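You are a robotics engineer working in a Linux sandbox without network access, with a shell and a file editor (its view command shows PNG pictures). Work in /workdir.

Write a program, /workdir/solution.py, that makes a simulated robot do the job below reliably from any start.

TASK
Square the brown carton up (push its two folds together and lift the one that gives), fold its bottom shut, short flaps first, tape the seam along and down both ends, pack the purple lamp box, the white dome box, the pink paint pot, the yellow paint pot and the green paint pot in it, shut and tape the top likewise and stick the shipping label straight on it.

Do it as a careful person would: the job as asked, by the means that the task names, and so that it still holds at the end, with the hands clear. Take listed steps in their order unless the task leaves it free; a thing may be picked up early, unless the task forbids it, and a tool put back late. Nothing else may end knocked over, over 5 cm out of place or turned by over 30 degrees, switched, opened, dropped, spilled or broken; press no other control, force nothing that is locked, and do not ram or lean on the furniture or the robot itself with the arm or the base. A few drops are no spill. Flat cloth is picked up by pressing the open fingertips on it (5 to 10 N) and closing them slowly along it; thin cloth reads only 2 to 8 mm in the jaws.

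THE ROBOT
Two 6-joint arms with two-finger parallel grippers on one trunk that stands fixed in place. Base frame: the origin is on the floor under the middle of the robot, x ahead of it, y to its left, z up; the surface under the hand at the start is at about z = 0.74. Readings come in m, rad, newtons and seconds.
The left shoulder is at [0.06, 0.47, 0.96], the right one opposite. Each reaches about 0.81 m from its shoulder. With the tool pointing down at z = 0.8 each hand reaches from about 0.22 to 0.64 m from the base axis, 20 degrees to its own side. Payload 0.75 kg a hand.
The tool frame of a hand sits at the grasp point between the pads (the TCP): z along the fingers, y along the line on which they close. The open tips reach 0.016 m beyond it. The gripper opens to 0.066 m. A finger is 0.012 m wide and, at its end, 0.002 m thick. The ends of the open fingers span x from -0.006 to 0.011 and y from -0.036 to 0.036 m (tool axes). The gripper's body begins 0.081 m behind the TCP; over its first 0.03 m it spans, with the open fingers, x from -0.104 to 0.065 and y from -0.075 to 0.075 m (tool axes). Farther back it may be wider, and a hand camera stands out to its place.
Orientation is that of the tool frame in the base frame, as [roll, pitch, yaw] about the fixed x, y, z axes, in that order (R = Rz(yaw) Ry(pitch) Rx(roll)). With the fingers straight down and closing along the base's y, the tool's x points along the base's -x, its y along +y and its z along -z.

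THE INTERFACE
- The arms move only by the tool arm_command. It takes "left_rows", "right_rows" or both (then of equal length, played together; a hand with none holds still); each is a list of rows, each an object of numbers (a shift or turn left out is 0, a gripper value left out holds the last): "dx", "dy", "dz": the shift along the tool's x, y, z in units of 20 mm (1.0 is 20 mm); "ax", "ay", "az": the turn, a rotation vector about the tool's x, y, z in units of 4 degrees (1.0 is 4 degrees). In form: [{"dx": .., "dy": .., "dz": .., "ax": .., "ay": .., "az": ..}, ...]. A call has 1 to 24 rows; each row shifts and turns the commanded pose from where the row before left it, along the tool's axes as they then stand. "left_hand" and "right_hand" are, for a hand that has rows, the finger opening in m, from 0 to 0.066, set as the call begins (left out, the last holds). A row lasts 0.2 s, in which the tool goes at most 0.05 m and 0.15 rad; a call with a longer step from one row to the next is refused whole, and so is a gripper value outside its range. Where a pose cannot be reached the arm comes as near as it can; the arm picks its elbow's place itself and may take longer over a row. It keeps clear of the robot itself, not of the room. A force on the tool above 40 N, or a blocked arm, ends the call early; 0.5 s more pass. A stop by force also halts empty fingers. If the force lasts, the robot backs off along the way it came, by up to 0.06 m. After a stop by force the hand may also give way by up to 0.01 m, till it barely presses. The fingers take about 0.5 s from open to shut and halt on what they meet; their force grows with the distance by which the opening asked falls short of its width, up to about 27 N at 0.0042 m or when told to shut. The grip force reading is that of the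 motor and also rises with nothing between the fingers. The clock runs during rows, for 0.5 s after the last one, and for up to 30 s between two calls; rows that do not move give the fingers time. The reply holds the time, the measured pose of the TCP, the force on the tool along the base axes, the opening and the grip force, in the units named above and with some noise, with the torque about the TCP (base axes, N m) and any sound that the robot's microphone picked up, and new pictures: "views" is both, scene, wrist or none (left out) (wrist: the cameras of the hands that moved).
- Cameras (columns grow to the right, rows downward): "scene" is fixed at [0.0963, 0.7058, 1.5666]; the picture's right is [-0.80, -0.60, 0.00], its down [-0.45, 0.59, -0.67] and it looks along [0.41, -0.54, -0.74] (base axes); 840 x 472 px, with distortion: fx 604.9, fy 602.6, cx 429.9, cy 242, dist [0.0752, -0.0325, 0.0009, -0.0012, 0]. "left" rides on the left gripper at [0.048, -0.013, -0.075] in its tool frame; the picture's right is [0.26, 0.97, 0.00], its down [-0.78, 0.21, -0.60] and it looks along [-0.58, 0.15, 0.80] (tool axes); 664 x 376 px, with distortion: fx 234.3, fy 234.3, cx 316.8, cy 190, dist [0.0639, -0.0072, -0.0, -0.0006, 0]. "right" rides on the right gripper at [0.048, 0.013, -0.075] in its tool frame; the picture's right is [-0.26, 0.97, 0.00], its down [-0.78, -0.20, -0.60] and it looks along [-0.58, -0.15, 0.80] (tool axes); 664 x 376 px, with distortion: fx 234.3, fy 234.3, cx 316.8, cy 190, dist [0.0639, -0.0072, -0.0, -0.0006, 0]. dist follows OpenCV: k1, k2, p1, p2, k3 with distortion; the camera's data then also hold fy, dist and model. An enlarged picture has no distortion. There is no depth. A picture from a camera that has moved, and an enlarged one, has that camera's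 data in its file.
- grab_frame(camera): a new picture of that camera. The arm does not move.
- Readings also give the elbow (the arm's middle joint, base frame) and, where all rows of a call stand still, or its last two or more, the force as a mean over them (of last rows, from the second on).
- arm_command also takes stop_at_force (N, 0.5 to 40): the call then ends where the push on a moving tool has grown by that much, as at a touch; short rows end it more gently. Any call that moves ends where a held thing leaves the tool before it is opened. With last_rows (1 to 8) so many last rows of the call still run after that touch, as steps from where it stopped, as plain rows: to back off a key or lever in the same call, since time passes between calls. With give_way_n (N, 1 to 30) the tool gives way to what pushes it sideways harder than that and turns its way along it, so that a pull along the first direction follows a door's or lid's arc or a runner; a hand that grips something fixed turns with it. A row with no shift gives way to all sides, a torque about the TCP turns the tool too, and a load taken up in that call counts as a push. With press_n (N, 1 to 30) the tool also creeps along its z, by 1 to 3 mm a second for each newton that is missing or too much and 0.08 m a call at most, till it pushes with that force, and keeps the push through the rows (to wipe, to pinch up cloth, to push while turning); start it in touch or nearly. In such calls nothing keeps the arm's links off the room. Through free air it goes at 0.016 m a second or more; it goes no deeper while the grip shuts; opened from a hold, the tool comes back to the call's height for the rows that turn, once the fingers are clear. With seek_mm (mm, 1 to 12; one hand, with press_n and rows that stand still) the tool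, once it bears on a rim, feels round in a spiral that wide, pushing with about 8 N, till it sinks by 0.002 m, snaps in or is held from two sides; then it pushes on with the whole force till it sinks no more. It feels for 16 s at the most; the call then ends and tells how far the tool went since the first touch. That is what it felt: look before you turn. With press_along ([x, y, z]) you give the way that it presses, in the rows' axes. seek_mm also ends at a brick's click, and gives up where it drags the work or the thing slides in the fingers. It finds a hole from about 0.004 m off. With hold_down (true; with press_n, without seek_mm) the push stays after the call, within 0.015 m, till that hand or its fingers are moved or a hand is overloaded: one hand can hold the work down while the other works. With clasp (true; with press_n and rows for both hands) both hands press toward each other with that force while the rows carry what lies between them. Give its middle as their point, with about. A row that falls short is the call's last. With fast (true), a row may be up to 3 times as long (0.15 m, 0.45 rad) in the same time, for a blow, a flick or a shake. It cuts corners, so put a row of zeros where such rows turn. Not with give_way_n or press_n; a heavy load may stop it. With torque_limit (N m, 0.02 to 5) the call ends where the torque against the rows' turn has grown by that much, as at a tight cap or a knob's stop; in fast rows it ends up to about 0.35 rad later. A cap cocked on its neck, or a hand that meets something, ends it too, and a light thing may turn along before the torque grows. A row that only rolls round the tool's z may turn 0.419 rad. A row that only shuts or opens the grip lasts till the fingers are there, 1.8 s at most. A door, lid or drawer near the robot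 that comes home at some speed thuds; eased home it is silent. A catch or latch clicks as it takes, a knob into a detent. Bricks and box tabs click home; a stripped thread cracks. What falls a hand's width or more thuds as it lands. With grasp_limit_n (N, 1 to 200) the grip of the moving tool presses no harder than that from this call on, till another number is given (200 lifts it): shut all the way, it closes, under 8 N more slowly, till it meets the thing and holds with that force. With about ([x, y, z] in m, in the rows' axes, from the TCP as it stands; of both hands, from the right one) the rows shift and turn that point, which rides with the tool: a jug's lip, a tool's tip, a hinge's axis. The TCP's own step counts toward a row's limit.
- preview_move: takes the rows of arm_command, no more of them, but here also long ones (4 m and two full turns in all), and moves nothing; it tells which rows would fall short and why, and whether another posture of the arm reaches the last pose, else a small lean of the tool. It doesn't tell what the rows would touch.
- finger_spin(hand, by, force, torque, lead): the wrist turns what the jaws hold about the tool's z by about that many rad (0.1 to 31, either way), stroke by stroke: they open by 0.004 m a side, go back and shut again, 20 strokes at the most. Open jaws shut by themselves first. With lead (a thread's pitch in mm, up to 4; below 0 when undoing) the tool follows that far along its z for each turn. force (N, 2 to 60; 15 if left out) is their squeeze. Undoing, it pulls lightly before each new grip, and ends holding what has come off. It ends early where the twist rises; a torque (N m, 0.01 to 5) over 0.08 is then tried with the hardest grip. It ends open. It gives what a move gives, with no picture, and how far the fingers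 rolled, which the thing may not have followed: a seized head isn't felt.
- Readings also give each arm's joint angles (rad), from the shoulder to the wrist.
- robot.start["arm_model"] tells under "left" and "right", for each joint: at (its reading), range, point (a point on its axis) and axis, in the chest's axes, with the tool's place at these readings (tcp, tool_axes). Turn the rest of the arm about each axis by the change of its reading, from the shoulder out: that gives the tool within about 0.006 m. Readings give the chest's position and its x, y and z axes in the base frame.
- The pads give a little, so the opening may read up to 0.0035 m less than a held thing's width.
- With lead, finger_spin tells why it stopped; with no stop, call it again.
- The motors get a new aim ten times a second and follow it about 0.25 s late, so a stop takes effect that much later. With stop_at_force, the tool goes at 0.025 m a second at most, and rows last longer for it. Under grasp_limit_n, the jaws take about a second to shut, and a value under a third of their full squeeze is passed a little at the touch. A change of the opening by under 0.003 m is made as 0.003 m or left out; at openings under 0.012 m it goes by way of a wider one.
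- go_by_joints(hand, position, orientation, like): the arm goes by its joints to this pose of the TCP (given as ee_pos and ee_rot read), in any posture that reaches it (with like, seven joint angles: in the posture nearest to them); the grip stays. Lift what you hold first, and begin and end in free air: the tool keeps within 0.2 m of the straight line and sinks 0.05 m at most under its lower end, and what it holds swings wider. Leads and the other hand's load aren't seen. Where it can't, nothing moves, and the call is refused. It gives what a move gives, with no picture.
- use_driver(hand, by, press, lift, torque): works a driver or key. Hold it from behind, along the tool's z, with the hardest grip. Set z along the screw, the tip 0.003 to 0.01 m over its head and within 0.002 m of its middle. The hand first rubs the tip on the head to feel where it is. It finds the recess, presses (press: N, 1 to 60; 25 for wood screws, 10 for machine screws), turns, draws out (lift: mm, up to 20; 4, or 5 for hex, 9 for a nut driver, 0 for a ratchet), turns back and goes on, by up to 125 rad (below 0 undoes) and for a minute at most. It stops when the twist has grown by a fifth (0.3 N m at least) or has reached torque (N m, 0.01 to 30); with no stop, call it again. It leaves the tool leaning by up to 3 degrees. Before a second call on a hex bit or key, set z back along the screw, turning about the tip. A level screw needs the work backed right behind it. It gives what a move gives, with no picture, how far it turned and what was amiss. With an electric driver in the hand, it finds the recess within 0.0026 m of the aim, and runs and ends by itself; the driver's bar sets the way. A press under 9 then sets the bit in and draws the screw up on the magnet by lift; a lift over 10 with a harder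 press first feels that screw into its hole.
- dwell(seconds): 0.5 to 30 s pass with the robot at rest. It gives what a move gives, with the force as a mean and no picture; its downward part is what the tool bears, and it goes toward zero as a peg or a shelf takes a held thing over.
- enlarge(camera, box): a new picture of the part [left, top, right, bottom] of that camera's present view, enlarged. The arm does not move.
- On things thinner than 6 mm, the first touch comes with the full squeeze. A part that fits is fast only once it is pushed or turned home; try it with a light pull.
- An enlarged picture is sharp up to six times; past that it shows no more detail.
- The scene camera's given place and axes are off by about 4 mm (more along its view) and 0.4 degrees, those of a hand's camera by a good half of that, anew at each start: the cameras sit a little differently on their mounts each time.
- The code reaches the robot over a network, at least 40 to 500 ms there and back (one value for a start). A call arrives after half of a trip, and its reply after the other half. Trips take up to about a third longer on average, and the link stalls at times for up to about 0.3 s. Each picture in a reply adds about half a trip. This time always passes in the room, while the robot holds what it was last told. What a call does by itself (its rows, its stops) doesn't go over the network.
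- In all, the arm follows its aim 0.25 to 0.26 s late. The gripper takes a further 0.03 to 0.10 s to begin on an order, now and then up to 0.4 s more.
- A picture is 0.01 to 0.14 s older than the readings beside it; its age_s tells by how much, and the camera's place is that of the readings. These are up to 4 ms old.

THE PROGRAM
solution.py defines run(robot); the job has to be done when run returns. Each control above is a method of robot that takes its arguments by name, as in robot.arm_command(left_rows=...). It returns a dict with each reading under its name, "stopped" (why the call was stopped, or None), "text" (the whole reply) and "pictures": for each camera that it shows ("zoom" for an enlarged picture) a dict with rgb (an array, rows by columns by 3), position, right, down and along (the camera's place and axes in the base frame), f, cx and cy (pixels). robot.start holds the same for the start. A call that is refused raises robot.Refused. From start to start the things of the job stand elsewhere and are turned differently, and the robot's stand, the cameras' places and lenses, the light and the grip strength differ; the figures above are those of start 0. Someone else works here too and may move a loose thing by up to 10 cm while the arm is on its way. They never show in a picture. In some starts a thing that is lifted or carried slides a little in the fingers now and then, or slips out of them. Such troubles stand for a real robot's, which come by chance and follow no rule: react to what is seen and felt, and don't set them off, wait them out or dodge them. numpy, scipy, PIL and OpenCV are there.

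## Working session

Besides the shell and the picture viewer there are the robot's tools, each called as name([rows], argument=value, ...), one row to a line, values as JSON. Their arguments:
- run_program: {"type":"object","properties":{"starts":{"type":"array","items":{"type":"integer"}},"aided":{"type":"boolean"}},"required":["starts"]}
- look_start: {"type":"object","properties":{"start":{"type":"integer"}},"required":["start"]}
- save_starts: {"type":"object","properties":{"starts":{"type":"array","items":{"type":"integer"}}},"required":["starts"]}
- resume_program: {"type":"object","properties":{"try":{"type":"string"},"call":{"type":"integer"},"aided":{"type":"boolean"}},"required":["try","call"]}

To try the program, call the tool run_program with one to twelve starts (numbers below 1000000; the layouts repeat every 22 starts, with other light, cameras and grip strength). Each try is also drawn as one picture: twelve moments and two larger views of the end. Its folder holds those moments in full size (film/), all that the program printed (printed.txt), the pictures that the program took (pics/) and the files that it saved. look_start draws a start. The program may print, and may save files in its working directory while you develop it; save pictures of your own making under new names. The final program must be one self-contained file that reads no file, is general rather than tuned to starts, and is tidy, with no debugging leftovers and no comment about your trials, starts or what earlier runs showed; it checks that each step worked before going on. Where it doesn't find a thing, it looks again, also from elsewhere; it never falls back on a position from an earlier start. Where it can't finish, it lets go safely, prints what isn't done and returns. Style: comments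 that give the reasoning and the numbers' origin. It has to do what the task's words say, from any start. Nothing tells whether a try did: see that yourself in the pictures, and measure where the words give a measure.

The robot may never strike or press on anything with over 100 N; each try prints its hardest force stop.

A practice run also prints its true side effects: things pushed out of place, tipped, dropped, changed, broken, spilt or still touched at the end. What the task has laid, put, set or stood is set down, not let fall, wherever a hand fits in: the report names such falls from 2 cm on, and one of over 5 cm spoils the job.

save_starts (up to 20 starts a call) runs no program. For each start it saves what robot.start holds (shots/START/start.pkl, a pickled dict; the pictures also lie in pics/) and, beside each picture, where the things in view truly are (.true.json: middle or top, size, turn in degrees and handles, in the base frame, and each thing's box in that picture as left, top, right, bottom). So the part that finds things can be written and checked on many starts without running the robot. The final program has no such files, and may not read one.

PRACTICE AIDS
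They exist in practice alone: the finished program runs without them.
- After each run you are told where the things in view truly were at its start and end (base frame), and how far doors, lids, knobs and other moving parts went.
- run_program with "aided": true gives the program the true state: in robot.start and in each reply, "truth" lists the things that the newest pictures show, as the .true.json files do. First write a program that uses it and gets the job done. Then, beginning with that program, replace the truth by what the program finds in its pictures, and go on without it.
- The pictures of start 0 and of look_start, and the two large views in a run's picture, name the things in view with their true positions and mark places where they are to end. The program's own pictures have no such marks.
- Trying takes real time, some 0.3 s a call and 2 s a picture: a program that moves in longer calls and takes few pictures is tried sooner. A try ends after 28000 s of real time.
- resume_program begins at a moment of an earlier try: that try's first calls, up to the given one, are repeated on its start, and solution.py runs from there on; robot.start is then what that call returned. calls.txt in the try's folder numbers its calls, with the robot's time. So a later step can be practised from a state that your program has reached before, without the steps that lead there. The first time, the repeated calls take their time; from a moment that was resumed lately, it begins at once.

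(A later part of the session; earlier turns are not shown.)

```bash
cd /workdir; cat src/j_turn.py; cat src/i_square.py
```

```text
# ------------------------------------------------------- turning the carton

class Turning(Squaring):

    def station(self, end):
        """The carton as it stands to be worked on, that end up: slantwise, which keeps both wrists off their stops."""
        y, yaw = (-0.03, 132) if end < 0 else (-0.01, 138)
        return upright_carton(max(0.39, self.edge + 0.1), y, np.radians(yaw), end)

    def press_on(self, hand, face, places, opening, force, clear_of, height, carton, loose=False):
        """Press a hand on the best of these places of a level face; if open, it straddles the face's x axis."""
        arm = self.arms[hand]
        lean, roll = grid(np.arange(-50, 51, 10), [0, 180])
        R = face.R @ (turn(Y, lean) @ DOWN @ turn(Z, roll) if opening else leanings(40, 10, 30))
        place, which = grid(np.arange(len(places)), np.arange(len(R)))
        poses = touching(face(np.array(places)[place]), -Z, R[which], opening)
        to_carton = self.gaps(hand, carton.slabs(), opening, tips=3)
        to_rest = self.gaps(hand, self.obstacles(hand, ["carton"], other_arm=False) + clear_of, opening)
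        _, (above, on), _ = best_track(arm, stack([poses.shifted(Z * height), poses]),
                                       lambda q, k: crowding(to_rest(q)) + crowding(to_carton(q), 0, 0.004),
                                       4 * (1 + poses.R[:, 2, 2]) + 0.2 * place)
        log("hold", _, on)
        self.go(hand, above, opening)
        if loose:
            self.confirm_carton()
        self.move(**{hand: forward(hand, on)}, speed=0.05)
        self.move(**{hand: arm.pressing(on, -Z * force)}, speed=0.03, hold=1)
        self.carton = carton
        log("pressed", hand, np.round((self.at(hand).p - forward(hand, on).p) * 1000, 1))
        # On a shut carton the hand comes to rest within 5 mm of the height expected.
        if abs(self.at(hand).p[2] - forward(hand, on).p[2]) > 0.009 + 0.001 * self.tries:
            raise Trouble(f"the {hand} hand did not come to rest on the carton")

    def hold_down(self, hand, places, opening, force, clear_of, height, loose=True):
        """Hold the upper flaps shut."""
        shut = self.carton.folded({(wall, self.carton.end_up): 90 for wall in WALLS})
        self.press_on(hand, self.carton.deck, places, opening, force, clear_of, height, shut, loose)

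    def let_go(self, hand):
        """Lift a hand straight off what it presses on."""
        self.move(**{hand: self.at(hand).shifted(Z * 0.03)}, speed=0.05)

    @staticmethod
    def turning_way(carton, goal, haste, count=13):
        """Poses of the carton's middle as it is turned over its long axis and swung to the goal."""
        a, b = carton.middle, goal.middle
        swing = np.degrees(np.arctan2(np.cross(a.R[:, 0], b.R[:, 0])[2], a.R[:, 0] @ b.R[:, 0]))
        pitch = np.degrees(rotvec(a.R.T @ turn(Z, -swing) @ b.R)[0])
        corners = a.inv()(np.concatenate([slab.corners() for slab in carton.slabs()]))
        # An open tube shears shut if its long axis dips by a few degrees; the other way it stays square.
        raised = 0 if carton.shut else 8
        way = []
        for t in np.linspace(0, 1, count):
            R = turn(Z, swing * t ** haste) @ a.R @ turn(X, pitch * t)
            R = turn(np.cross(R[:, 0], Z), raised * np.sin(np.pi * t)) @ R
            p = a.p + (b.p - a.p) * t
            way.append(Pose((p[0], p[1], TABLE + 0.02 - (corners @ R[2]).min()), R))
        return [a] + way + [b]

    def plan_turn(self, hand, carton, flap, grips, ready, price, goal, opening, pushed=()):
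        """The cost and a hand's track, by the best of these grips on a flap, to turn the carton to the goal."""
        held, off = (carton.middle.inv() * carton.flap(*flap)[0] * poses for poses in (grips, ready))
        room = self.obstacles(hand, ["carton"], other_arm=False)
        on_way = self.gaps(hand, room, opening)
        before, after = (self.gaps(hand, room + [s for s in c.slabs() if s.name not in (flap, *pushed)], opening)
                         for c in (carton, goal))
        found = [(np.inf, None)]
        for haste in (1, 0.5, 2):
            way = self.turning_way(carton, goal, haste)
            sweep = Shape.of(*[placed(pose * carton.middle.inv(), carton.slabs()) for pose in way])
            gap = sweep.gaps(Shape.of(room[1:])).min()
            steps = [carton.middle * off] + [pose * held for pose in way] + [goal.middle * off]
            gaps = [before] * 2 + [on_way] * (len(steps) - 4) + [after] * 2
            try:
                _, track, cost = best_track(self.arms[hand], stack(steps), lambda q, k: crowding(gaps[k](q)), price + crowding(gap))
                found.append((cost, track))
                log("  turn", hand, flap, round(cost, 2), haste, grips[_].p, grips[_].R[:, 2])
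            except Trouble:
                pass
        return min(found, key=lambda f: f[0])

    def pinches(self, hand):
        """The 4 mm board reads about 2.4 mm in the jaws."""
        if not 0.001 < self.opening(hand) < 0.012:
            raise Trouble(f"the {hand} hand has no hold of the flap")

    def turn_carton(self, hand, track, goal):
        """Carry the pinched carton along a track and set it down."""
        arm, poses = self.arms[hand], [forward(hand, q) for q in track]
        self.note("pinched")
        self.pinches(hand)
        arm.weight = (1.5, poses[1].inv()(self.carton.middle.p))
        self.move(**{hand: poses[2:-2]}, speed=0.1, spin=25)
        self.note("turned")
        log("pinch", self.opening(hand))
        arm.weight = (0.0, TIP)
        self.pinches(hand)
        self.move(**{hand: poses[-2].shifted(-0.001 * Z)}, speed=0.04)
        self.note("down")
        self.carton = goal

    def plan_stand(self, carton, end):
        """The best way to pinch the lying carton's upper flap and stand it at the station, that end up."""
        wall, goal = max(LONG_WALLS, key=lambda name: carton.wall(name)[0].p[2]), self.station(end)
        along, slant, roll = grid([-0.03, -0.015, 0, 0.015, 0.03], np.arange(-60, 61, 10), [0, 180])
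        grips = tip_at(np.outer(along, X) + Z * (FLAP - 0.028), turn(Y, slant) @ DOWN @ turn(Z, roll))
        price = 20 * np.abs(along) + (slant / 60) ** 2
        return min([(*self.plan_turn(hand, carton, (wall, end), grips, grips.shifted(Z * 0.05), price, goal, 0.04), hand, goal) for hand in HANDS],
                   key=lambda f: f[0])

    def stand_up(self, end):
        if self.carton.stands and self.carton.end_up == end:
            return
        if self.carton.opened < 85 and not self.carton.shut:
            self.square()
        _, track, hand, goal = self.plan_stand(self.carton, end)
        log("stand", hand, _)
        if track is None:
            raise NoRoom("there is no room to stand the carton up")
        self.go(hand, track[0], 0.04)
        self.confirm_carton()
        self.move(**{hand: forward(hand, track[1])}, speed=0.08)
        self.grip(hand, 0.0)
        self.turn_carton(hand, track, goal)
        self.grip(hand, 0.04)
        self.move(**{hand: forward(hand, track[-1])}, speed=0.1)

    def plan_lay(self):
        """The best way to pinch a long flap of the upturned carton by its side edge and lay the carton on its side."""
        carton, found = self.carton, []
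        depth, radius, slant, roll = grid([0.018, 0.024], [0.04, 0.048, 0.056], np.arange(15, 36, 4), [0, 180])
        for hand in HANDS:
            beside = max(SHORT_WALLS, key=lambda name: -SENSE[hand] * carton.wall(name)[0].p[1])
            for wall in LONG_WALLS:
                flap, half = carton.folded({(wall, 1): 0}).flap(wall, 1)
                side = np.sign(flap.inv()(carton.wall(beside)[0].p)[0])
                grips = tip_at(np.c_[side * (half - depth), 0 * depth, radius], turn(Y, -side * (90 - slant)) @ turn(Z, roll))
                lying = axes_zy(flap.R[:, 1] * [-1, -1, 0], -Z) @ flap.R.T @ carton.pose.R
                for x, swing in zip(*grid(carton.middle.p[0] + vec(0.03, 0.08), [-40, -20, 0, 20, 40])):
                    middle = Pose((x, -0.01, TABLE + WIDE / 2 + BOARD), turn(Z, swing) @ lying)
                    goal = Carton(middle * carton.middle.inv() * carton.pose, carton.opened, carton.flaps)
                    cost, track = self.plan_turn(hand, carton, (wall, 1), grips, grips * Pose(-Z * 0.048),
                                                 3 - 40 * depth - 30 * radius, goal, 0.026, [(beside, 1)])
                    if track is not None:
                        found.append((cost + self.plan_stand(goal, 1)[0], track, hand, goal))
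                        log("lay", hand, wall, x, swing, round(cost, 2), round(found[-1][0], 2))
        if not found:
            raise NoRoom("there is no room to lay the carton down")
        return min(found, key=lambda f: f[0])

    def lay_down(self):
        if not self.carton.stands:
            return
        _, track, hand, goal = self.plan_lay()
        log("lay down", hand, _)
        other = OTHER[hand]
        self.go(hand, track[0], 0.026)
        self.hold_down(other, [(x, 0, 0) for x in (0, -0.03, 0.03)], 0.0, 20, self.sweep(hand, track[:2], 0.026), 0.04)
        self.move(**{hand: forward(hand, track[1])}, speed=0.04)
        self.note("in")
        self.grip(hand, 0.0)
        self.let_go(other)
        self.park(other)
        self.turn_carton(hand, track, goal)
        # The short flap wedges the inner finger, which would drag the carton along as it draws out.
        wall = max((goal.wall(name)[0] for name in LONG_WALLS), key=lambda frame: frame.p[2])
        face = wall * Pose(-Y * BOARD / 2, turn(X, 90))
        self.press_on(other, face, [(x, 0, 0) for x in (0, -0.04, 0.04)], 0.0, 12, self.sweep(hand, track[-2:], 0.026), 0.04, goal)
        self.grip(hand, 0.012)
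        self.move(**{hand: forward(hand, track[-1])}, speed=0.06)
        self.let_go(other)


# ----------------------------------------------------------------- squaring
# The flat carton stands open by only 2 degrees, which leaves a push on its folds a lever of
# 3.5 mm, and that only if each fingertip bears with an edge, level with the crease, and the finger
# leans away above it. The left fold's crease is 4 mm over the table, the right one's 10 mm.

TOE, HEEL = vec(-0.0023, 0, 0.016), vec(0.0092, 0, 0.016)     # the corners of the shut fingertips
PAD = vec(0.0035, -OPEN / 2, 0.016)                           # the edge of one open finger's pad
OVERBENT = 135                    # the creases' stop; they keep all but about 42 degrees of a bend that is held


def on_folds(carton, angle, share):
    """The carton's frame and both tools' poses once it stands open by this angle.

    The left fold makes `share` of the way by which the two folds come together."""
    a = np.radians(angle)
    frame = carton.pose * Pose(np.multiply.outer(share, X) * WIDE * (max(np.cos(a), 0) - max(np.cos(np.radians(carton.opened)), 0)))
    # With its heel on the table the left tip's toe meets the crease; it leans further to keep off the rising wall.
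    left = np.radians(np.interp(angle, (FLAT, 21, 65, 90), (24, 27, 38, 48)))
    R = axes_zx((-np.sin(left), -np.cos(left), 0), X)
    toe = vec(LONG / 2 + BOARD * np.sin(a), (HEEL - TOE)[0] * np.sin(left) - BOARD, 0)
    right = np.radians(np.interp(angle, (FLAT, 60, 88, 100), (20, 44, 44, 35)))
    S = axes_zy((np.sin(right), -np.cos(right), 0), X)
    crease = vec(-LONG / 2 - WIDE * np.cos(a), WIDE * np.sin(a), 0)
    return frame, frame * Pose(toe - R @ TOE, R), frame * Pose(crease - S @ PAD, S)


class Squaring(Carrying):

    def plan_squaring(self, reluctance):
        """The carton's frame on its way to a place with room, the left fold's share, and each arm's track.

        reluctance is the price of sliding it at all."""
        carton, fixed = self.carton, self.obstacles("left", ("carton", *ITEMS), other_arm=False)[1:]
        shifts, turns = (np.arange(-8, 9) * 0.015, np.arange(-4, 5) * 7.0) if carton.opened < 15 else ([0.0], [0.0])
        dx, dy, yaw, share = grid(shifts, shifts, turns, [0.1, 0.4, 0.7, 1.0])
        ways = stack([carton.pose.turned(Z, yaw * t, carton.middle.p).shifted(np.c_[dx, dy, 0 * dx] * t) for t in np.linspace(0, 1, 5)])
        slid = Carton(ways[:, -1], carton.opened)
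        tube = on_folds(slid, 90, share)[0]
        middle = tube(Y * WIDE / 2)
        # Standing it up is easiest from about 0.48 m straight ahead.
        price = (((middle[:, 0] - 0.48) / 0.05) ** 2 + (middle[:, 1] / 0.07) ** 2 + (tube.R[:, 0, 0] / 0.4) ** 2
                 + 5 * np.hypot(dx, dy) + np.abs(yaw) / 50 + reluctance * np.any([dx, dy, yaw], 0))
        price[middle[:, 0] < self.edge + 0.1] = np.inf
        angles = np.maximum((0, 35, 65, 90, OVERBENT), carton.opened)
        stages = [on_folds(slid, angle, share) for angle in angles]

        def carton_gaps(poses, angle):
            local = Shape.of(Carton(Pose(), angle).slabs())
            return Shape(poses[:, None](local.p), poses.R[:, None] @ local.R, local.half).gaps(Shape.of(fixed), 0.02)
        # It may lie against a neighbour at first, but must not come any nearer to one.
        sliding = [carton_gaps(ways[:, step], carton.opened) for step in range(5)]
        price += crowding(np.min(sliding, 0), min(sliding[0][0], 0.01) - 0.002, min(sliding[0][0], 0.015))
        price += crowding(np.min([carton_gaps(stage[0], angle) for stage, angle in zip(stages[2:], angles[2:])], 0), 0.002, 0.015)
        tracks = {}
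        for k, (hand, opening, count) in enumerate((("left", 0, 4), ("right", OPEN, 5)), 1):
            ready = stages[0][k].shifted(-SENSE[hand] * 0.012 * stages[0][0].R[..., 0])
            gaps = self.gaps(hand, fixed, opening)
            tracks[hand], price = all_tracks(self.arms[hand], stack([ready.shifted(Z * 0.06), ready] + [stage[k] for stage in stages[1:count]]),
                                             lambda q, step: crowding(gaps(q), 0.005, 0.02), price)
        best = np.argmin(price)
        if not np.isfinite(price[best]):
            raise NoRoom("there is no room to square the carton")
        log("squaring", dx[best], dy[best], yaw[best], share[best], price[best])
        return ways[best], share[best], {hand: track[best] for hand, track in tracks.items()}

    def plan_slide(self, way):
        """Tracks with which both hands, pressed on the flat carton over its lowest wall, lead it along a way."""
        tracks, room = {}, self.obstacles("left", ("carton", *ITEMS), other_arm=False)
        for hand, spot in (("left", (0.07, 0.0057, 0)), ("right", (-0.09, 0.0099, 0))):
            R = leanings(40, 10, 30)
            R = R[SENSE[hand] * R[:, :, 2] @ way.R[0, :, 0] > 0.15]
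            steps = [way[k] * way[0].inv() * touching(way[0](spot), -Z, R) for k in range(len(way.p))]
            steps = [steps[0].shifted(Z * 0.05)] + steps + [steps[-1].shifted(Z * 0.05)]
            gaps = [self.gaps(hand, room + (self.sweep("left", tracks["left"][k], 0) if tracks else []), 0, tips=4) for k in range(len(steps))]
            tracks[hand] = best_track(self.arms[hand], stack(steps), lambda q, k: crowding(gaps[k](q)), 3 * (1 + R[:, 2, 2]))[1]
        return tracks

    def slide_flat(self, way):
        tracks = self.plan_slide(way)
        for hand in HANDS:
            self.go(hand, tracks[hand][0], 0.0)
        self.confirm_carton()
        # The fingertips grip card far better than card grips the table.
        pressed = [[self.arms[hand].pressing(q, -7 * Z) for q in tracks[hand][1:-1]] for hand in HANDS]
        self.move(*([tracks[hand][1], track[0]] for hand, track in zip(HANDS, pressed)), speed=0.05, hold=1)
        self.move(*(track[1:] for track in pressed), speed=0.05, spin=12, hold=1)
        # The soft arms leave it some degrees short, so they go on by what is seen to be left.
        self.carton = Carton(way[-1], self.carton.opened)
        self.see_carton()
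        rest = way[-1] * self.carton.pose.inv()
        log("rest", way[-1].gap(self.carton.pose))
        self.move(*(arm.pressing(arm.solve(rest * forward(hand, tracks[hand][-2])), -7 * Z) for hand, arm in self.arms.items()),
                  speed=0.05, spin=12, hold=1)
        self.move(*(self.at(hand).shifted(Z * 0.05) for hand in HANDS), speed=0.08)
        self.carton = Carton(way[-1], self.carton.opened)
        self.see_carton()
        log("rest", way[-1].gap(self.carton.pose))

    def bear(self, stops, hands=HANDS, **options):
        """Lead the fingertips through stops: the carton's angle, the squeeze between its folds
        (below zero: how many mm they stand off), and the right tip's push down along its wall."""
        ways = {hand: [] for hand in hands}
        for angle, squeeze, down in stops:
            frame, left, right = on_folds(self.carton, angle, self.share)
            line = unit(left(TOE) - right(PAD))
            wall = frame.R @ turn(Z, -angle) @ X
            if len(hands) == 1:
                line = frame.R @ turn(Z, 90 - angle) @ X
            push, off = max(squeeze, 0) * line, min(squeeze, 0) * line / 1000
            for hand, pose, force, point in (("left", left.shifted(-off * [1, 1, 0]), -push * [1, 1, 0] - 2 * Z, TOE),
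                                             ("right", right.shifted(off), push + down * wall, PAD)):
                if hand in hands:
                    arm = self.arms[hand]
                    ways[hand].append(arm.pressing(arm.solve(pose.shifted(Z * self.level[hand]), (ways[hand] or [arm.q])[-1]), force, point))
        self.move(**ways, **{"speed": 0.05, "spin": 20, "hold": 1, **options})
        return np.linalg.norm(self.at("left")(TOE) - self.at("right")(PAD))

    def feel_table(self, ready):
        """Each arm's error in height, from a touch of the table. Near its shoulder an arm is stiff, hence the small steps."""
        lowest, depths = {"left": HEEL, "right": PAD}, dict.fromkeys(HANDS, 0.0)
        level = {hand: ready[hand].shifted(Z * (TABLE - ready[hand](lowest[hand])[2])) for hand in HANDS}
        self.move(*(level[hand].shifted(Z * 0.006) for hand in HANDS), speed=0.06)
        for _ in range(5):
            self.move(*(level[hand].shifted(-Z * depths[hand]) for hand in HANDS), speed=0.03, hold=1)
            errors = {hand: self.at(hand)(lowest[hand])[2] - TABLE for hand in HANDS}
            log("feel", {hand: (round(depths[hand] * 1000, 1), round(errors[hand] * 1000, 1), self.reply[hand + "_force"]) for hand in HANDS})
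            free = [hand for hand in HANDS if errors[hand] + depths[hand] < 0.0022]
            if not free:
                break
            depths.update({hand: max(depths[hand] + 0.001, 0.003 - errors[hand]) for hand in free})
        return errors

    def meet_folds(self, tracks, above):
        """Bring the fingertips to the folds, the right one `above` its crease."""
        ready, flat = {hand: forward(hand, track[1]) for hand, track in tracks.items()}, self.carton.opened
        self.level = self.feel_table(ready)
        # A little low does no harm, while a little high lets the tip ride over the fold.
        self.level["right"] += above - 0.0003
        wanted = ready["right"](PAD)[2] + self.level["right"]
        for again in range(4):
            if again:
                self.level["right"] -= 0.6 * error
                self.bear([(flat, -10, 0)])
            # Coming from below each time, the joints' friction errs alike each time.
            self.move(right=ready["right"].shifted(Z * (self.level["right"] - 0.004)), speed=0.05)
            self.bear([(flat, -10, 0), (flat, 4, 0)], speed=0.025)
            error = self.at("right")(PAD)[2] - wanted
            log("height", round(error * 1000, 2), self.at("left")(TOE)[2] - self.level["left"], self.reply["left_force"])
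            if abs(error) < 0.0008:
                break

    def break_open(self, tracks):
        """Push the folds together and lift the right one till it gives."""
        start = self.carton.opened
        for above, force in ((0, 24), (0.001, 26), (-0.001, 26), (0.002, 27), (0, 28)):
            self.meet_folds(tracks, above)
            flat = self.bear([(start, 15, 0)], speed=0.025)
            log("flat", flat, self.reply["left_force"])
            if abs(flat - LONG - WIDE) > 0.012:
                raise Trouble("a fingertip missed its fold")
            self.bear([(start, force, 0), (8, force, 0)], speed=0.025, hold=2)
            self.note("lifted")
            # If it gave, its folds have come 6.6 mm nearer at 21 degrees; if not, it has only tilted.
            nearer = flat - self.bear([(14, force - 4, 0), (21, 15, 0)], speed=0.04)
            log("nearer", nearer)
            self.note("21")
            if 0.0035 < nearer < 0.012:
                return
            self.bear([(14, 12, 0), (start, 10, 0), (start, -12, 0)])
            if nearer > 0.012:
                break
        raise Trouble("the carton does not open")

    def open_up(self, share, tracks):
        """Raise the carton to square and beyond, and hold it there till its creases have set."""
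        self.share, self.level, start = share, dict.fromkeys(HANDS, 0.0), self.carton.opened
        for hand, opening in zip(HANDS, (0.0, OPEN)):
            self.go(hand, tracks[hand][0], opening)
        self.confirm_carton()
        if start < 15:
            self.break_open(tracks)
        else:
            self.bear([(start, -12, 0)])
        for angles in np.array_split(np.linspace(max(start, 28), 90, 10), 3):
            stops = [(a, np.interp(a, (21, 65), (14, 7)), np.interp(a, (65, 90), (0, 12))) for a in angles]
            try:
                self.bear(stops, speed=0.04)
            except Trouble:           # the left tip has caught on the table
                self.level["left"] += 0.001
                self.bear(stops[-1:], speed=0.03)
            self.level["left"] += 0.0005
        self.carton = Carton(on_folds(self.carton, 90, share)[0], 90.0)
        self.note("90")
        # Pressed down along its wall, the carton stays put with the right hand alone.
        self.bear([(90, 3, 15)], ["right"])
        self.move(left=self.at("left") * Pose(-Z * 0.07), speed=0.08)
        self.park("left")
        self.bear([(a, 3.5, np.interp(a, (90, 100, 120), (15, 11, 5))) for a in np.linspace(95, OVERBENT + 1, 9)], ["right"])
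        self.note("135")
        self.call("dwell", seconds=18)
        # The tip leaves the fold while that still presses on it, or it would drag it too far back.
        self.bear([(128, 0, 4), (118, 0, 2), (108, 0, 0)], ["right"])
        self.note("108")
        self.move(right=self.at("right").shifted(Z * 0.04 - 0.03 * self.carton.pose.R[:, 0]), speed=0.05)
        self.park("right")

    def square(self):
        for reluctance in (1, 5, 15, 50):
            way, share, tracks = self.plan_squaring(reluctance)
            sliding = max(way[0].gap(way[-1])) > 1e-6
            sweep = [slab for k in range(len(way.p)) for slab in Carton(way[k]).slabs()]
            sweep += Carton(on_folds(Carton(way[-1], self.carton.opened), OVERBENT, share)[0], OVERBENT).slabs() + WORK_SPACE
            for hand, opening in zip(HANDS, (0, OPEN)):
                sweep += self.sweep(hand, np.r_[tracks[hand], self.plan_slide(way)[hand]] if sliding else tracks[hand], opening)
            self.clear(sweep)
            self.save("cleared")
            if not sliding:
                break
            self.slide_flat(way)
        else:
            raise Trouble("the carton does not slide")
        self.save("flat")
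        try:
            self.open_up(share, tracks)
        finally:
            self.carton.opened = max(self.carton.opened, 8)        # no longer known to be flat
        self.see_carton()
        if self.carton.opened < 86:
            raise Trouble("the carton sprang back too far")
```

```bash
cd /workdir; cat dev/dv.py; cat dev/build.py; cat dev/full.py; cat dev/t_all.py
```

```text
# development helpers: loads the source parts into one namespace
import glob, os, pickle, builtins, time, json
for _f in sorted(glob.glob('/workdir/src/*.py')): exec(compile(open(_f).read(),_f,'exec'))
np.set_printoptions(precision=4,suppress=True,linewidth=200)
def log(*a):
    with open('log.txt','a') as f: builtins.print(*a,file=f)
SHORT={'brown carton':'C'}
class DevRig(Job):
    T={}
    def __init__(s,robot,state=None):
        s.T={}; s.n=0; s.track=[]
        for t in robot.start.get('truth') or []: s.T[t['name']]=t
        if state:
            st=pickle.load(open(state,'rb')); s.blank(); s.__dict__.update(st); s.robot=robot; SHOULDER.update(st.get('shoulder',{}))
            for a in s.arms.values():
                for k,v in Arm(a.hand).__dict__.items(): a.__dict__.setdefault(k,v)
            if isinstance(s.packed,list): s.packed={n:s.carton.deck.inv()*s.things.pop(n) for n in s.packed}
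            if 'backdrop' not in st and hasattr(robot,'arm_command'): old_backdrop(s,os.path.dirname(state))
            if 'edge' not in st: s.bound_table(); s.set_bias()
        else: Job.__init__(s,robot)
    def set_bias(s):
        if 'brown carton' in s.T: s.bias=(s.carton.slabs()[0].pose.p-s.T['brown carton']['centre'])*[1,1,0]
    def call(s,name,**a):
        r=Rig.call(s,name,**a); s.n+=1
        for t in r.get('truth') or []: t['n']=s.n; s.T[t['name']]=t
        if 'left_ee_pos' in r:
            with open('rec.pkl','ab') as f: pickle.dump([(h,None,s.read_joints(h),s.arms[h].q-s.arms[h].offset,s.arms[h].drive,s.arms[h].weight,r[h+'_force'],r[h+'_wrist_torque'],s.n) for h in HANDS if s.arms[h].sent is not None],f)
            extra=[l for l in r['text'].split('\n') if not l.startswith(('stops so far','left_','right_','clock','chest','left joints','right joints'))]
            if extra or r['stopped']: log('   call',s.n,r['stopped'],extra)
        return r
    def save(s,name):
        d={k:v for k,v in s.__dict__.items() if k not in('robot','views','track')}; d['shoulder']=dict(SHOULDER); d['reply']={k:v for k,v in s.reply.items() if k!='pictures'}
        pickle.dump(d,open(f'c{s.n}.pkl','wb')); log('SAVED',name,'after call',s.n)
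    def rep(s,tag='',hands=HANDS):
        o=f"[{tag}] n={s.n} t={s.reply['clock']}"
        for h in hands:
            p=s.at(h); a=s.arms[h].aim
            o+=f"\n   {h[0]} p={np.round(p.p,3)} e={np.round((p.p-a.p)*1000).astype(int)} a={np.round(np.degrees(rotvec(p.R@a.R.T)),1)} F={np.round(s.reply[h+'_force']).astype(int)} w={s.reply[h+'_width']} eq={np.round(np.degrees(s.joints(h)-s.arms[h].q),1)} q={np.round(s.joints(h),2)}"
        log(o)
    def car(s,tag=''):
        o=f'   CARTON {tag} n={s.n}:'
        t=s.T.get('brown carton')
        if t: o+=f"{'' if t.get('n')==s.n else ' (old)'} c={t['centre']} yaw={t['yaw']} tilt={t['tilt']}"
        for n,t in sorted(s.T.items(),key=lambda kv:kv[0].split()[-2:][::-1]+[kv[0]]):
            if 'now' in t and t.get('n')==s.n:
                w=n.split()[2:]; o+=f" {w[0][0].upper()}{w[1][0]}={t['now']:.0f}"
        log(o)
    def true_carton(s):
        t=s.T['brown carton']; P={k[13:]:v for k,v in s.T.items() if k.startswith('brown carton ') and 'pivot' in v}
        fresh={k:v for k,v in P.items() if v.get('n')==t.get('n')}
        x=rot_z(np.radians(t['yaw']+180))[:,0]
        z=[-np.array(v['axis']) if False else np.array(v['axis']) for k,v in fresh.items() if k.endswith('wall')]
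        return t,fresh
def loadview(path):
    c=json.load(open(path.replace('.png','.json'))); c['rgb']=cv2.imread(path)[:,:,::-1].copy(); return c
def show(ims,cols=2,scale=1.0,out='/workdir/v/m1.png'):
    h=max(i.shape[0] for i in ims); w=max(i.shape[1] for i in ims); rows=(len(ims)+cols-1)//cols
    M=np.zeros((h*rows,w*cols,3),np.uint8)
    for k,i in enumerate(ims): M[k//cols*h:k//cols*h+i.shape[0],k%cols*w:k%cols*w+i.shape[1]]=i
    cv2.imwrite(out,cv2.resize(M,None,fx=scale,fy=scale,interpolation=cv2.INTER_AREA)[:,:,::-1])
def dots(im,uv,col=(0,255,0),r=1):
    for p in uv:
        if np.all(np.abs(p)<3000): cv2.circle(im,(int(round(p[0]*4)),int(round(p[1]*4))),int(r*4),col,-1,cv2.LINE_AA,2)
    return im
def snap(g,c=(0.47,0.03,0.83),r=(0.2,0.27,0.12)): return g.look('scene',Slab(Pose(c),r).corners())
def gunlog(g,tag=''):
    t=g.T['red tape gun']; p=g.at('right').inv()
    c=p(t['centre']); h=p(t['handles'][0])
    log(f"   GUN {tag} n={g.n}/{t['n']} c={t['centre']} yaw={t['yaw']} tilt={t['tilt']} in tool: c={np.round(c*1000)} h={np.round(h*1000)} w={g.opening('right')} ff={g.reply['right_finger_force']} F={np.round(g.reply['right_force'],1)} T={g.reply['right_wrist_torque']}",[k for k in t if k not in('name','centre','size','yaw','tilt','foot_top_z','handles','n')])
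TIPC=vec(0.0045,0,0.016)
def touch(point,R,push,opening=0.0,depth=0.0):
    "tool pose whose tip's foremost corner touches the plane through point (push = direction into it)"
    push=unit(push); back=0.0055*abs(R[:,0]@push)+(opening/2+0.002)*abs(R[:,1]@push)
    return Pose(np.array(point,float)+push*(depth-back)-R@TIPC,R)
def tcarton(g):
    "centre frame of the tube from the truth: x along long wall, z toward top flaps"
    T={k[13:]:v for k,v in g.T.items() if k.startswith('brown carton ') and v.get('n')==g.n and 'pivot' in v}
    return T
def parts(g):
    for k,v in sorted(tcarton(g).items()): log('      ',k,v['centre'],v['axis'],v['now'])
def reach(hand,*poses):
    for P in poses: builtins.print(hand,np.round(P.p,3),np.round(P.R[:,2],2),[np.round(q,2) for q in postures(hand,P)])
def swing(hand,a,b,point,n=12,arc=0.0):
    "wrist joints go straight from a to b while the tool-fixed point goes straight"
    pa,pb=forward(hand,a)(point),forward(hand,b)(point); out=[]; q=a.copy()
    for t in np.arange(1,n+1)/n:
        q=np.r_[q[:3],(a+(b-a)*t)[3:]]; goal=pa+(pb-pa)*t+Z*arc*np.sin(np.pi*t)
        for _ in range(8):
            P,ax,pt=chain(hand,q); p=P(point); J=np.cross(ax[:3],p-pt[:3]).T
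            q[:3]+=np.clip(np.linalg.solve(J,goal-p),-0.2,0.2)
        out.append(q.copy())
    return out

def settle(g,hand,n=2):
    arm=g.arms[hand]
    for _ in range(n):
        arm.trim=arm.trim+(arm.q-g.joints(hand))*0.9; g.play({hand:[arm.q]*2})
def drawshape(im,view,shape,k=0,col=(0,255,0)):
    E=[(a,b) for a in range(8) for b in range(a) if bin(a^b).count('1')==1]
    for p,R,h in zip(shape.p[k],shape.R[k],shape.half):
        c=Slab(Pose(p,R),h).corners()
        for a,b in E:
            uv=view.project(np.linspace(c[a],c[b],6))
            if np.abs(uv).max()<999: cv2.polylines(im,[np.round(uv*4).astype(np.int32)],False,col,1,cv2.LINE_AA,2)
    return im
NAMES={'lamp':'purple lamp box','dome':'white dome box','pink':'pink paint pot','yellow':'yellow paint pot','green':'green paint pot','feeder':'label feeder','label':'shipping label'}
def things_from_truth(g):
    for k,n in list(NAMES.items())+[('gun',n) for n in g.T if 'tape gun' in n]:
        if n in g.T and k!='feeder': t=g.T[n]; g.things[k]=Pose(t['centre'],turn(Z,t['yaw']))
def carton_from_truth(g):
    "fits the carton's frame to the true places of its parts; flaps that are not listed keep their angle"
    n=max(v.get('n',0) for k,v in g.T.items() if k.startswith('brown carton'))
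    P={k[13:]:v for k,v in g.T.items() if k.startswith('brown carton ') and 'pivot' in v and v.get('n',0)==n}
    C=Carton(Pose(),g.carton.opened,g.carton.flaps)
    for k,v in P.items():
        w=k.split()
        if w[1]=='wall': C.opened=v['now'] if w[0]!='back' else 180-v['now']
        else: C.flaps[w[0],1 if w[1]=='top' else -1]=v['now']
    S={s.name:s for s in C.slabs()}; a=[]; b=[]
    for k,v in P.items():
        w=k.split(); e={'wall':0,'top':1,'bottom':-1}[w[1]]
        a.append(S[w[0],e].pose.p); b.append(v['centre'])
        if e: a.append(C.flap(w[0],e)[0].p); b.append(v['pivot'])
    if g.T['brown carton'].get('n',0)==n: a.append(S['front',0].pose.p); b.append(g.T['brown carton']['centre'])
    a,b=np.array(a),np.array(b); R=Rotation.align_vectors(b-b.mean(0),a-a.mean(0))[0].as_matrix()
    C.pose=Pose(b.mean(0)-R@a.mean(0),R); return C
def _see(g,*a,**k):
    g.carton=carton_from_truth(g); things_from_truth(g); m=g.carton.middle
    log('   truth carton',np.round(m.p,4),'x',np.round(m.R[:,0],3),'z',np.round(m.R[:,2],3),g.carton.opened)
def _saw(g,view,sil,c):
    free=[(w,c.end_up) for w in LONG_WALLS] if c.stands else []
    pickle.dump(([view],g.carton,free,c,g.T,g.n,[sil]),open(f'see{g.n:03d}.pkl','wb'))
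    o=f'   SAW n={g.n} d={sil.disagreement(c):.3f} moved={g.carton.middle.gap(c.middle)[0]*1000:.0f} mid={np.round(c.middle.p,3)} open={c.opened:.1f} '+' '.join(f'{k[0][0]}{k[1]}={c.flaps[k]:.0f}' for k in free)
    try:
        t=carton_from_truth(g); b=getattr(g,'bias',np.zeros(3)); o+=f' | err={np.round((c.middle.p-t.middle.p-b)*1000,1)} {np.round(np.degrees(rotvec(c.pose.R@t.pose.R.T)),1)} true open={t.opened:.0f} '+' '.join(f'{t.flaps[k]:.0f}' for k in free)
    except Exception as e: o+=' no truth'
    log(o)
def _sawt(g,name,seen):
    t=truth_of(g,name) if g.T else None; b=getattr(g,'bias',np.zeros(3))
    log('   SAW',name,g.n,seen and np.round((seen.p-g.things[name].p)*1000,1),'err',seen and t and (np.round((seen.p-t.p-b)*1000,1),round((seen.gap(t)[1]+2)%SYMMETRY[name]-2,1)))
DevRig.saw=_saw; DevRig.saw_thing=_sawt
def _note(g,tag): g.rep(tag); g.car()
DevRig.note=_note
def roll(g,tag):
    H=g.at('right')*g.gun_held; G=g.carton.deck.inv()*H; b=getattr(g,'bias',np.zeros(3))
    t=g.T['red tape gun']; c=H.inv()(t['centre']+b); d=H.inv()(t['handles'][0]+b)-c
    pry=np.degrees(np.arctan2(-d[1],-d[0]))-10.7; dr=np.degrees(np.arctan2(d[2],-d[0]))
    true=G*Pose(c,turn(Z,pry)@turn(Y,dr))
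    log(f"  {np.round(np.array(tag)*[1000,1000,1,1,1]).astype(int)} n={g.n} roller={np.round(G(ROLLER)*1000).astype(int)} true={np.round(true(ROLLER)*1000).astype(int)} pitch={np.degrees(np.arctan2(G.R[2,0],-G.R[0,0])):.0f} pry={pry:.0f} dr={dr:.0f} c={np.round(c*1000).astype(int)} t6={g.bears('right')[5]:.2f} w={g.opening('right')*1000:.1f} ff={g.reply['right_finger_force']:.0f} C={np.round(np.array(g.T['brown carton']['centre'][:2])*1000).astype(int)}")
def gq(g,x,z,pitch,ang=0,f=0,near=None):
    q=g.right.solve(g.gun_on_deck(np.array(x),z,pitch)*g.gun_held.inv(),near)
    return g.right.pressing(q,-f*(g.carton.deck.R@vec(np.sin(np.radians(ang)),0,np.cos(np.radians(ang)))),g.gun_held(ROLLER))
def rolls(g,stops,speed=0.03,spin=15,hold=1):
    stops=np.array([g.last_stop]+list(stops),float); out=[]; q=g.right.q
    for a,b in zip(stops,stops[1:]):
        n=int(np.max(np.abs(b-a)[:3]/(0.012,0.012,5)))+1
        for x,z,p,fx,fz in np.linspace(a,b,n+1)[1:]:
            q=g.right.solve(g.gun_on_deck(np.array(x),z,p)*g.gun_held.inv(),q)
            out.append(g.right.pressing(q,g.carton.deck.R@vec(fx,0,fz),g.gun_held(ROLLER)))
    g.last_stop=stops[-1]; g.move(right=out,speed=speed,spin=spin,hold=hold); roll(g,np.round(stops[-1],3))
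    return (g.carton.deck.inv()*g.at('right')*g.gun_held)(ROLLER)
def gunsweep(g,stops):
    out=[]; q=g.right.q
    for x,z,p in stops:
        q=g.right.solve(g.gun_on_deck(np.array(x),z,p)*g.gun_held.inv(),q); s=Shape.arm('right',q,0.022,g.right.load)
        out+=[Slab(Pose(p,R),h) for p,R,h in zip(s.p[0],s.R[0],s.half)]
    return out

def guarded(f):
    import traceback
    def run(robot):
        try: f(robot)
        except Exception: log(traceback.format_exc()); builtins.print('EXC',traceback.format_exc().splitlines()[-1])
    return run
def truth_of(g,k):
    t=g.T.get(NAMES.get(k,'red tape gun')); return t and Pose(t['centre'],turn(Z,t['yaw']))

def _sawr(g,name,seen):
    t=truth_of(g,name) if g.T else None; b=getattr(g,'bias',np.zeros(3)); last=g.things[name]
    if not seen or last.gap(seen)[0]>0.006 or (t and np.linalg.norm((t.p-last.p+b)[:2])>0.007):
        log('   ROUND',name,g.n,'moved',seen and np.round((seen.p-last.p)*1000),'true',t and np.round((t.p+b-last.p)*1000))
def _held(g,hand,name,tag):
    if name=='gun' and 'red tape gun' in g.T: return droop(g,tag)
    t=g.T.get(NAMES.get(name,'red tape gun')); b=getattr(g,'bias',np.zeros(3))
    if t: log(f"   HELD {name} {tag} n={g.n}/{t.get('n')} w={g.opening(hand)} in tool={np.round(g.at(hand).inv()(t['centre']+b)*1000)} tilt={t.get('tilt')} yaw={t['yaw']}"+(f" deck={np.round(g.carton.deck.inv()(t['centre']+b)*1000)}" if tag in('placed','laid','stuck') else ''))
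def _trouble(g,e):
    import traceback
    log('TROUBLE',g.n,e,' '.join(f'{f.name}:{f.lineno}' for f in traceback.extract_tb(e.__traceback__)[1:])); g.note('trouble')
    if getattr(g,'halt',False): raise RuntimeError(str(e))
DevRig.saw_round=_sawr; DevRig.held=_held; DevRig.trouble=_trouble
def work(g,first=0,last=99):
    for k,st in list(enumerate(g.steps()))[first:last]:
        g.k=k; t0=time.process_time(); log(f'=== {k} {st[1].__name__}',*st[2:],'n',g.n,'clock',g.reply['clock']); g.attempt(*st[1:])
        if k in getattr(g,'shoot',()):
            try: ends(g,str(k))
            except Exception as e: log('ends failed',repr(e))
    g.look_round(); g.save('end'); log('DONE',g.reply['clock'],'cpu',time.process_time())
def droop(g,tag=''):
    t=g.T['red tape gun']; p=(g.at('right')*GUN_GRIP.inv()).inv(); b=getattr(g,'bias',np.zeros(3))
    c=p(t['centre']+b); h=p(t['handles'][0]+b); d=h-c
    log(f"   DROOP {tag} n={g.n}/{t['n']} t={g.reply['clock']} {np.degrees(np.arctan2(d[2],-d[0])):.1f} yaw {np.degrees(np.arctan2(-d[1],-d[0])):.1f} c={np.round(c*1000)} h={np.round(h*1000)} tilt={t['tilt']} w={g.opening('right')} ff={g.reply['right_finger_force']} model={np.round(np.degrees(rotvec((GUN_GRIP*g.gun_held).R)),1)}")
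def old_backdrop(g,d):
    st=d.split('start')[1]; d=[x for x in sorted(glob.glob(f'/workdir/runs/*_start{st}'))[::-1] if glob.glob(x+'/pics/00[56]_scene.png') and glob.glob(x+'/see02*.pkl')][0]
    v=View(loadview(sorted(glob.glob(d+'/pics/00[56]_scene.png'))[0])); v.camera='scene'; g.place(v)
    keep=g.carton; g.carton=pickle.load(open(sorted(glob.glob(d+'/see02*.pkl'))[0],'rb'))[1]; g.paint_out(v); g.carton=keep
def _sawp(g,name,seen):
    t=truth_of(g,name) if g.T else None; b=getattr(g,'bias',np.zeros(3)); o=f'   PACKED {name} n={g.n} seen={bool(seen)} at={np.round(g.packed[name].p[:2]*1000)} jut={g.jut(name)*1000:.0f}'
    if t:
        try:
            d=carton_from_truth(g).deck.inv()*t; o+=f" true={np.round(d.p*1000)} ({g.T[NAMES[name]].get('n')}) tilt={g.T[NAMES[name]].get('tilt')}"
        except Exception: pass
    log(o)
DevRig.saw_packed=_sawp
def ends(g,tag=''):
    "a picture of the far end of the standing carton, with 10 mm marks down the wall"
    D=g.carton.deck; s=-1; hand='right'; target=D((s*0.124,0,-0.03)); Q=[]; C=[]
    for d,y,z,r in zip(*grid([0.13,0.16],[-0.05,0,0.05],[0.04,0.08,0.12],np.arange(-180,180,30))):
        for q in postures(hand,viewing(hand,D((s*(0.124+d),y,z)),target,r)):
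            if g.right.slack(q)>0.1: Q.append(q); C.append(np.hypot(y,z+0.03)/d+d*2)
    Q=np.array(Q); q=Q[np.argmin(np.where(g.gaps(hand,g.obstacles(hand),OPEN)(Q)>0.015,C,9))]
    g.go(hand,q,OPEN); v=g.look(hand); uv=v.project(target[None])[0]
    v=g.view(hand,g.call('enlarge',camera=hand,box=[int(max(uv[0]-90,0)),int(max(uv[1]-70,0)),int(min(uv[0]+90,663)),int(min(uv[1]+70,375))])['pictures']['zoom'])
    im=np.clip(255*(v.rgb/255)**0.55,0,255).astype(np.uint8).copy()
    for y in (-0.035,0.035): dots(im,v.project(D(np.array([(s*0.124,y,-k*0.01) for k in range(8)]))),r=2)
    g.park(hand); show([im],1,out=f'ends{tag}.png')
DevRig.bears=lambda g,hand:(g.joints(hand)-g.arms[hand].q)/GIVE
# src/*.py -> one tidy file, without the development calls
import ast,glob,re,sys
src=open('/workdir/src/0_head.txt').read()+''.join(open(f).read() for f in sorted(glob.glob('/workdir/src/*.py')))
DEV={'note','save','saw','saw_thing','saw_round','saw_packed','held','trouble'}
def dev(e):
    if isinstance(e,ast.IfExp): return dev(e.body)
    if not isinstance(e,ast.Call): return False
    f=e.func
    return (isinstance(f,ast.Name) and f.id in('log','roll')) or (isinstance(f,ast.Attribute) and f.attr in DEV and getattr(f.value,'id','')=='self')
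drop=set()
for n in ast.walk(ast.parse(src)):
    if isinstance(n,ast.Expr) and dev(n.value): drop|=set(range(n.lineno,n.end_lineno+1))
out=''.join(l for i,l in enumerate(src.splitlines(True),1) if i not in drop)
out=out.replace('        self.blank()\n\n    def blank(self):\n','').replace('            self.views = views\n','')
ast.parse(out); open(sys.argv[1] if sys.argv[1:] else '/workdir/solution.py','w').write(out); print(out.count('\n'),'lines')
import sys; sys.path.insert(0,'/workdir/dev')
from dv import *
@guarded
def run(robot):
    g=DevRig(robot)
    g.survey(); g.set_bias(); log('bias',g.bias,g.edge); work(g)
from sim import *
import faulthandler; faulthandler.dump_traceback_later(int(os.environ.get("TO",500)),exit=True)
import traceback
os.makedirs(f'/tmp/dry/{os.getpid()}',exist_ok=True); os.chdir(f'/tmp/dry/{os.getpid()}')
ks=[int(a) for a in sys.argv[1:]] or range(20)
for k in ks:
    open('log.txt','w'); g=Sim(k); t0=time.time(); msg='ok'
    try: work(g)
    except (RuntimeError,Trouble) as e: msg=f'step {g.k} '+[l for l in open('log.txt') if l.startswith('TROUBLE')][-1].strip()
    L=open('log.txt').read(); open(f'/tmp/dry/log{k}.txt','w').write(L); L=L.splitlines()
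    pickle.dump((g.trail,g.edge),open(f'/tmp/dry/trail{k}.pkl','wb'))
    print(k,msg,g.n,'calls',round(g.rows*0.2),'s',f'{time.time()-t0:.0f}s',[l.split()[1] for l in L if l.startswith('clear')],
      'stand',[l.split()[1][0]+l.split()[2][:4] for l in L if l.startswith('stand')],'lay',[l.split()[2][0]+l.split()[3][:4] for l in L if l.startswith('lay down')],
      'flap',[round(float(l.split()[3])) for l in L if l.startswith('flap')],'hold',[round(float(l.split()[1])) for l in L if l.startswith('hold')],flush=True)
```

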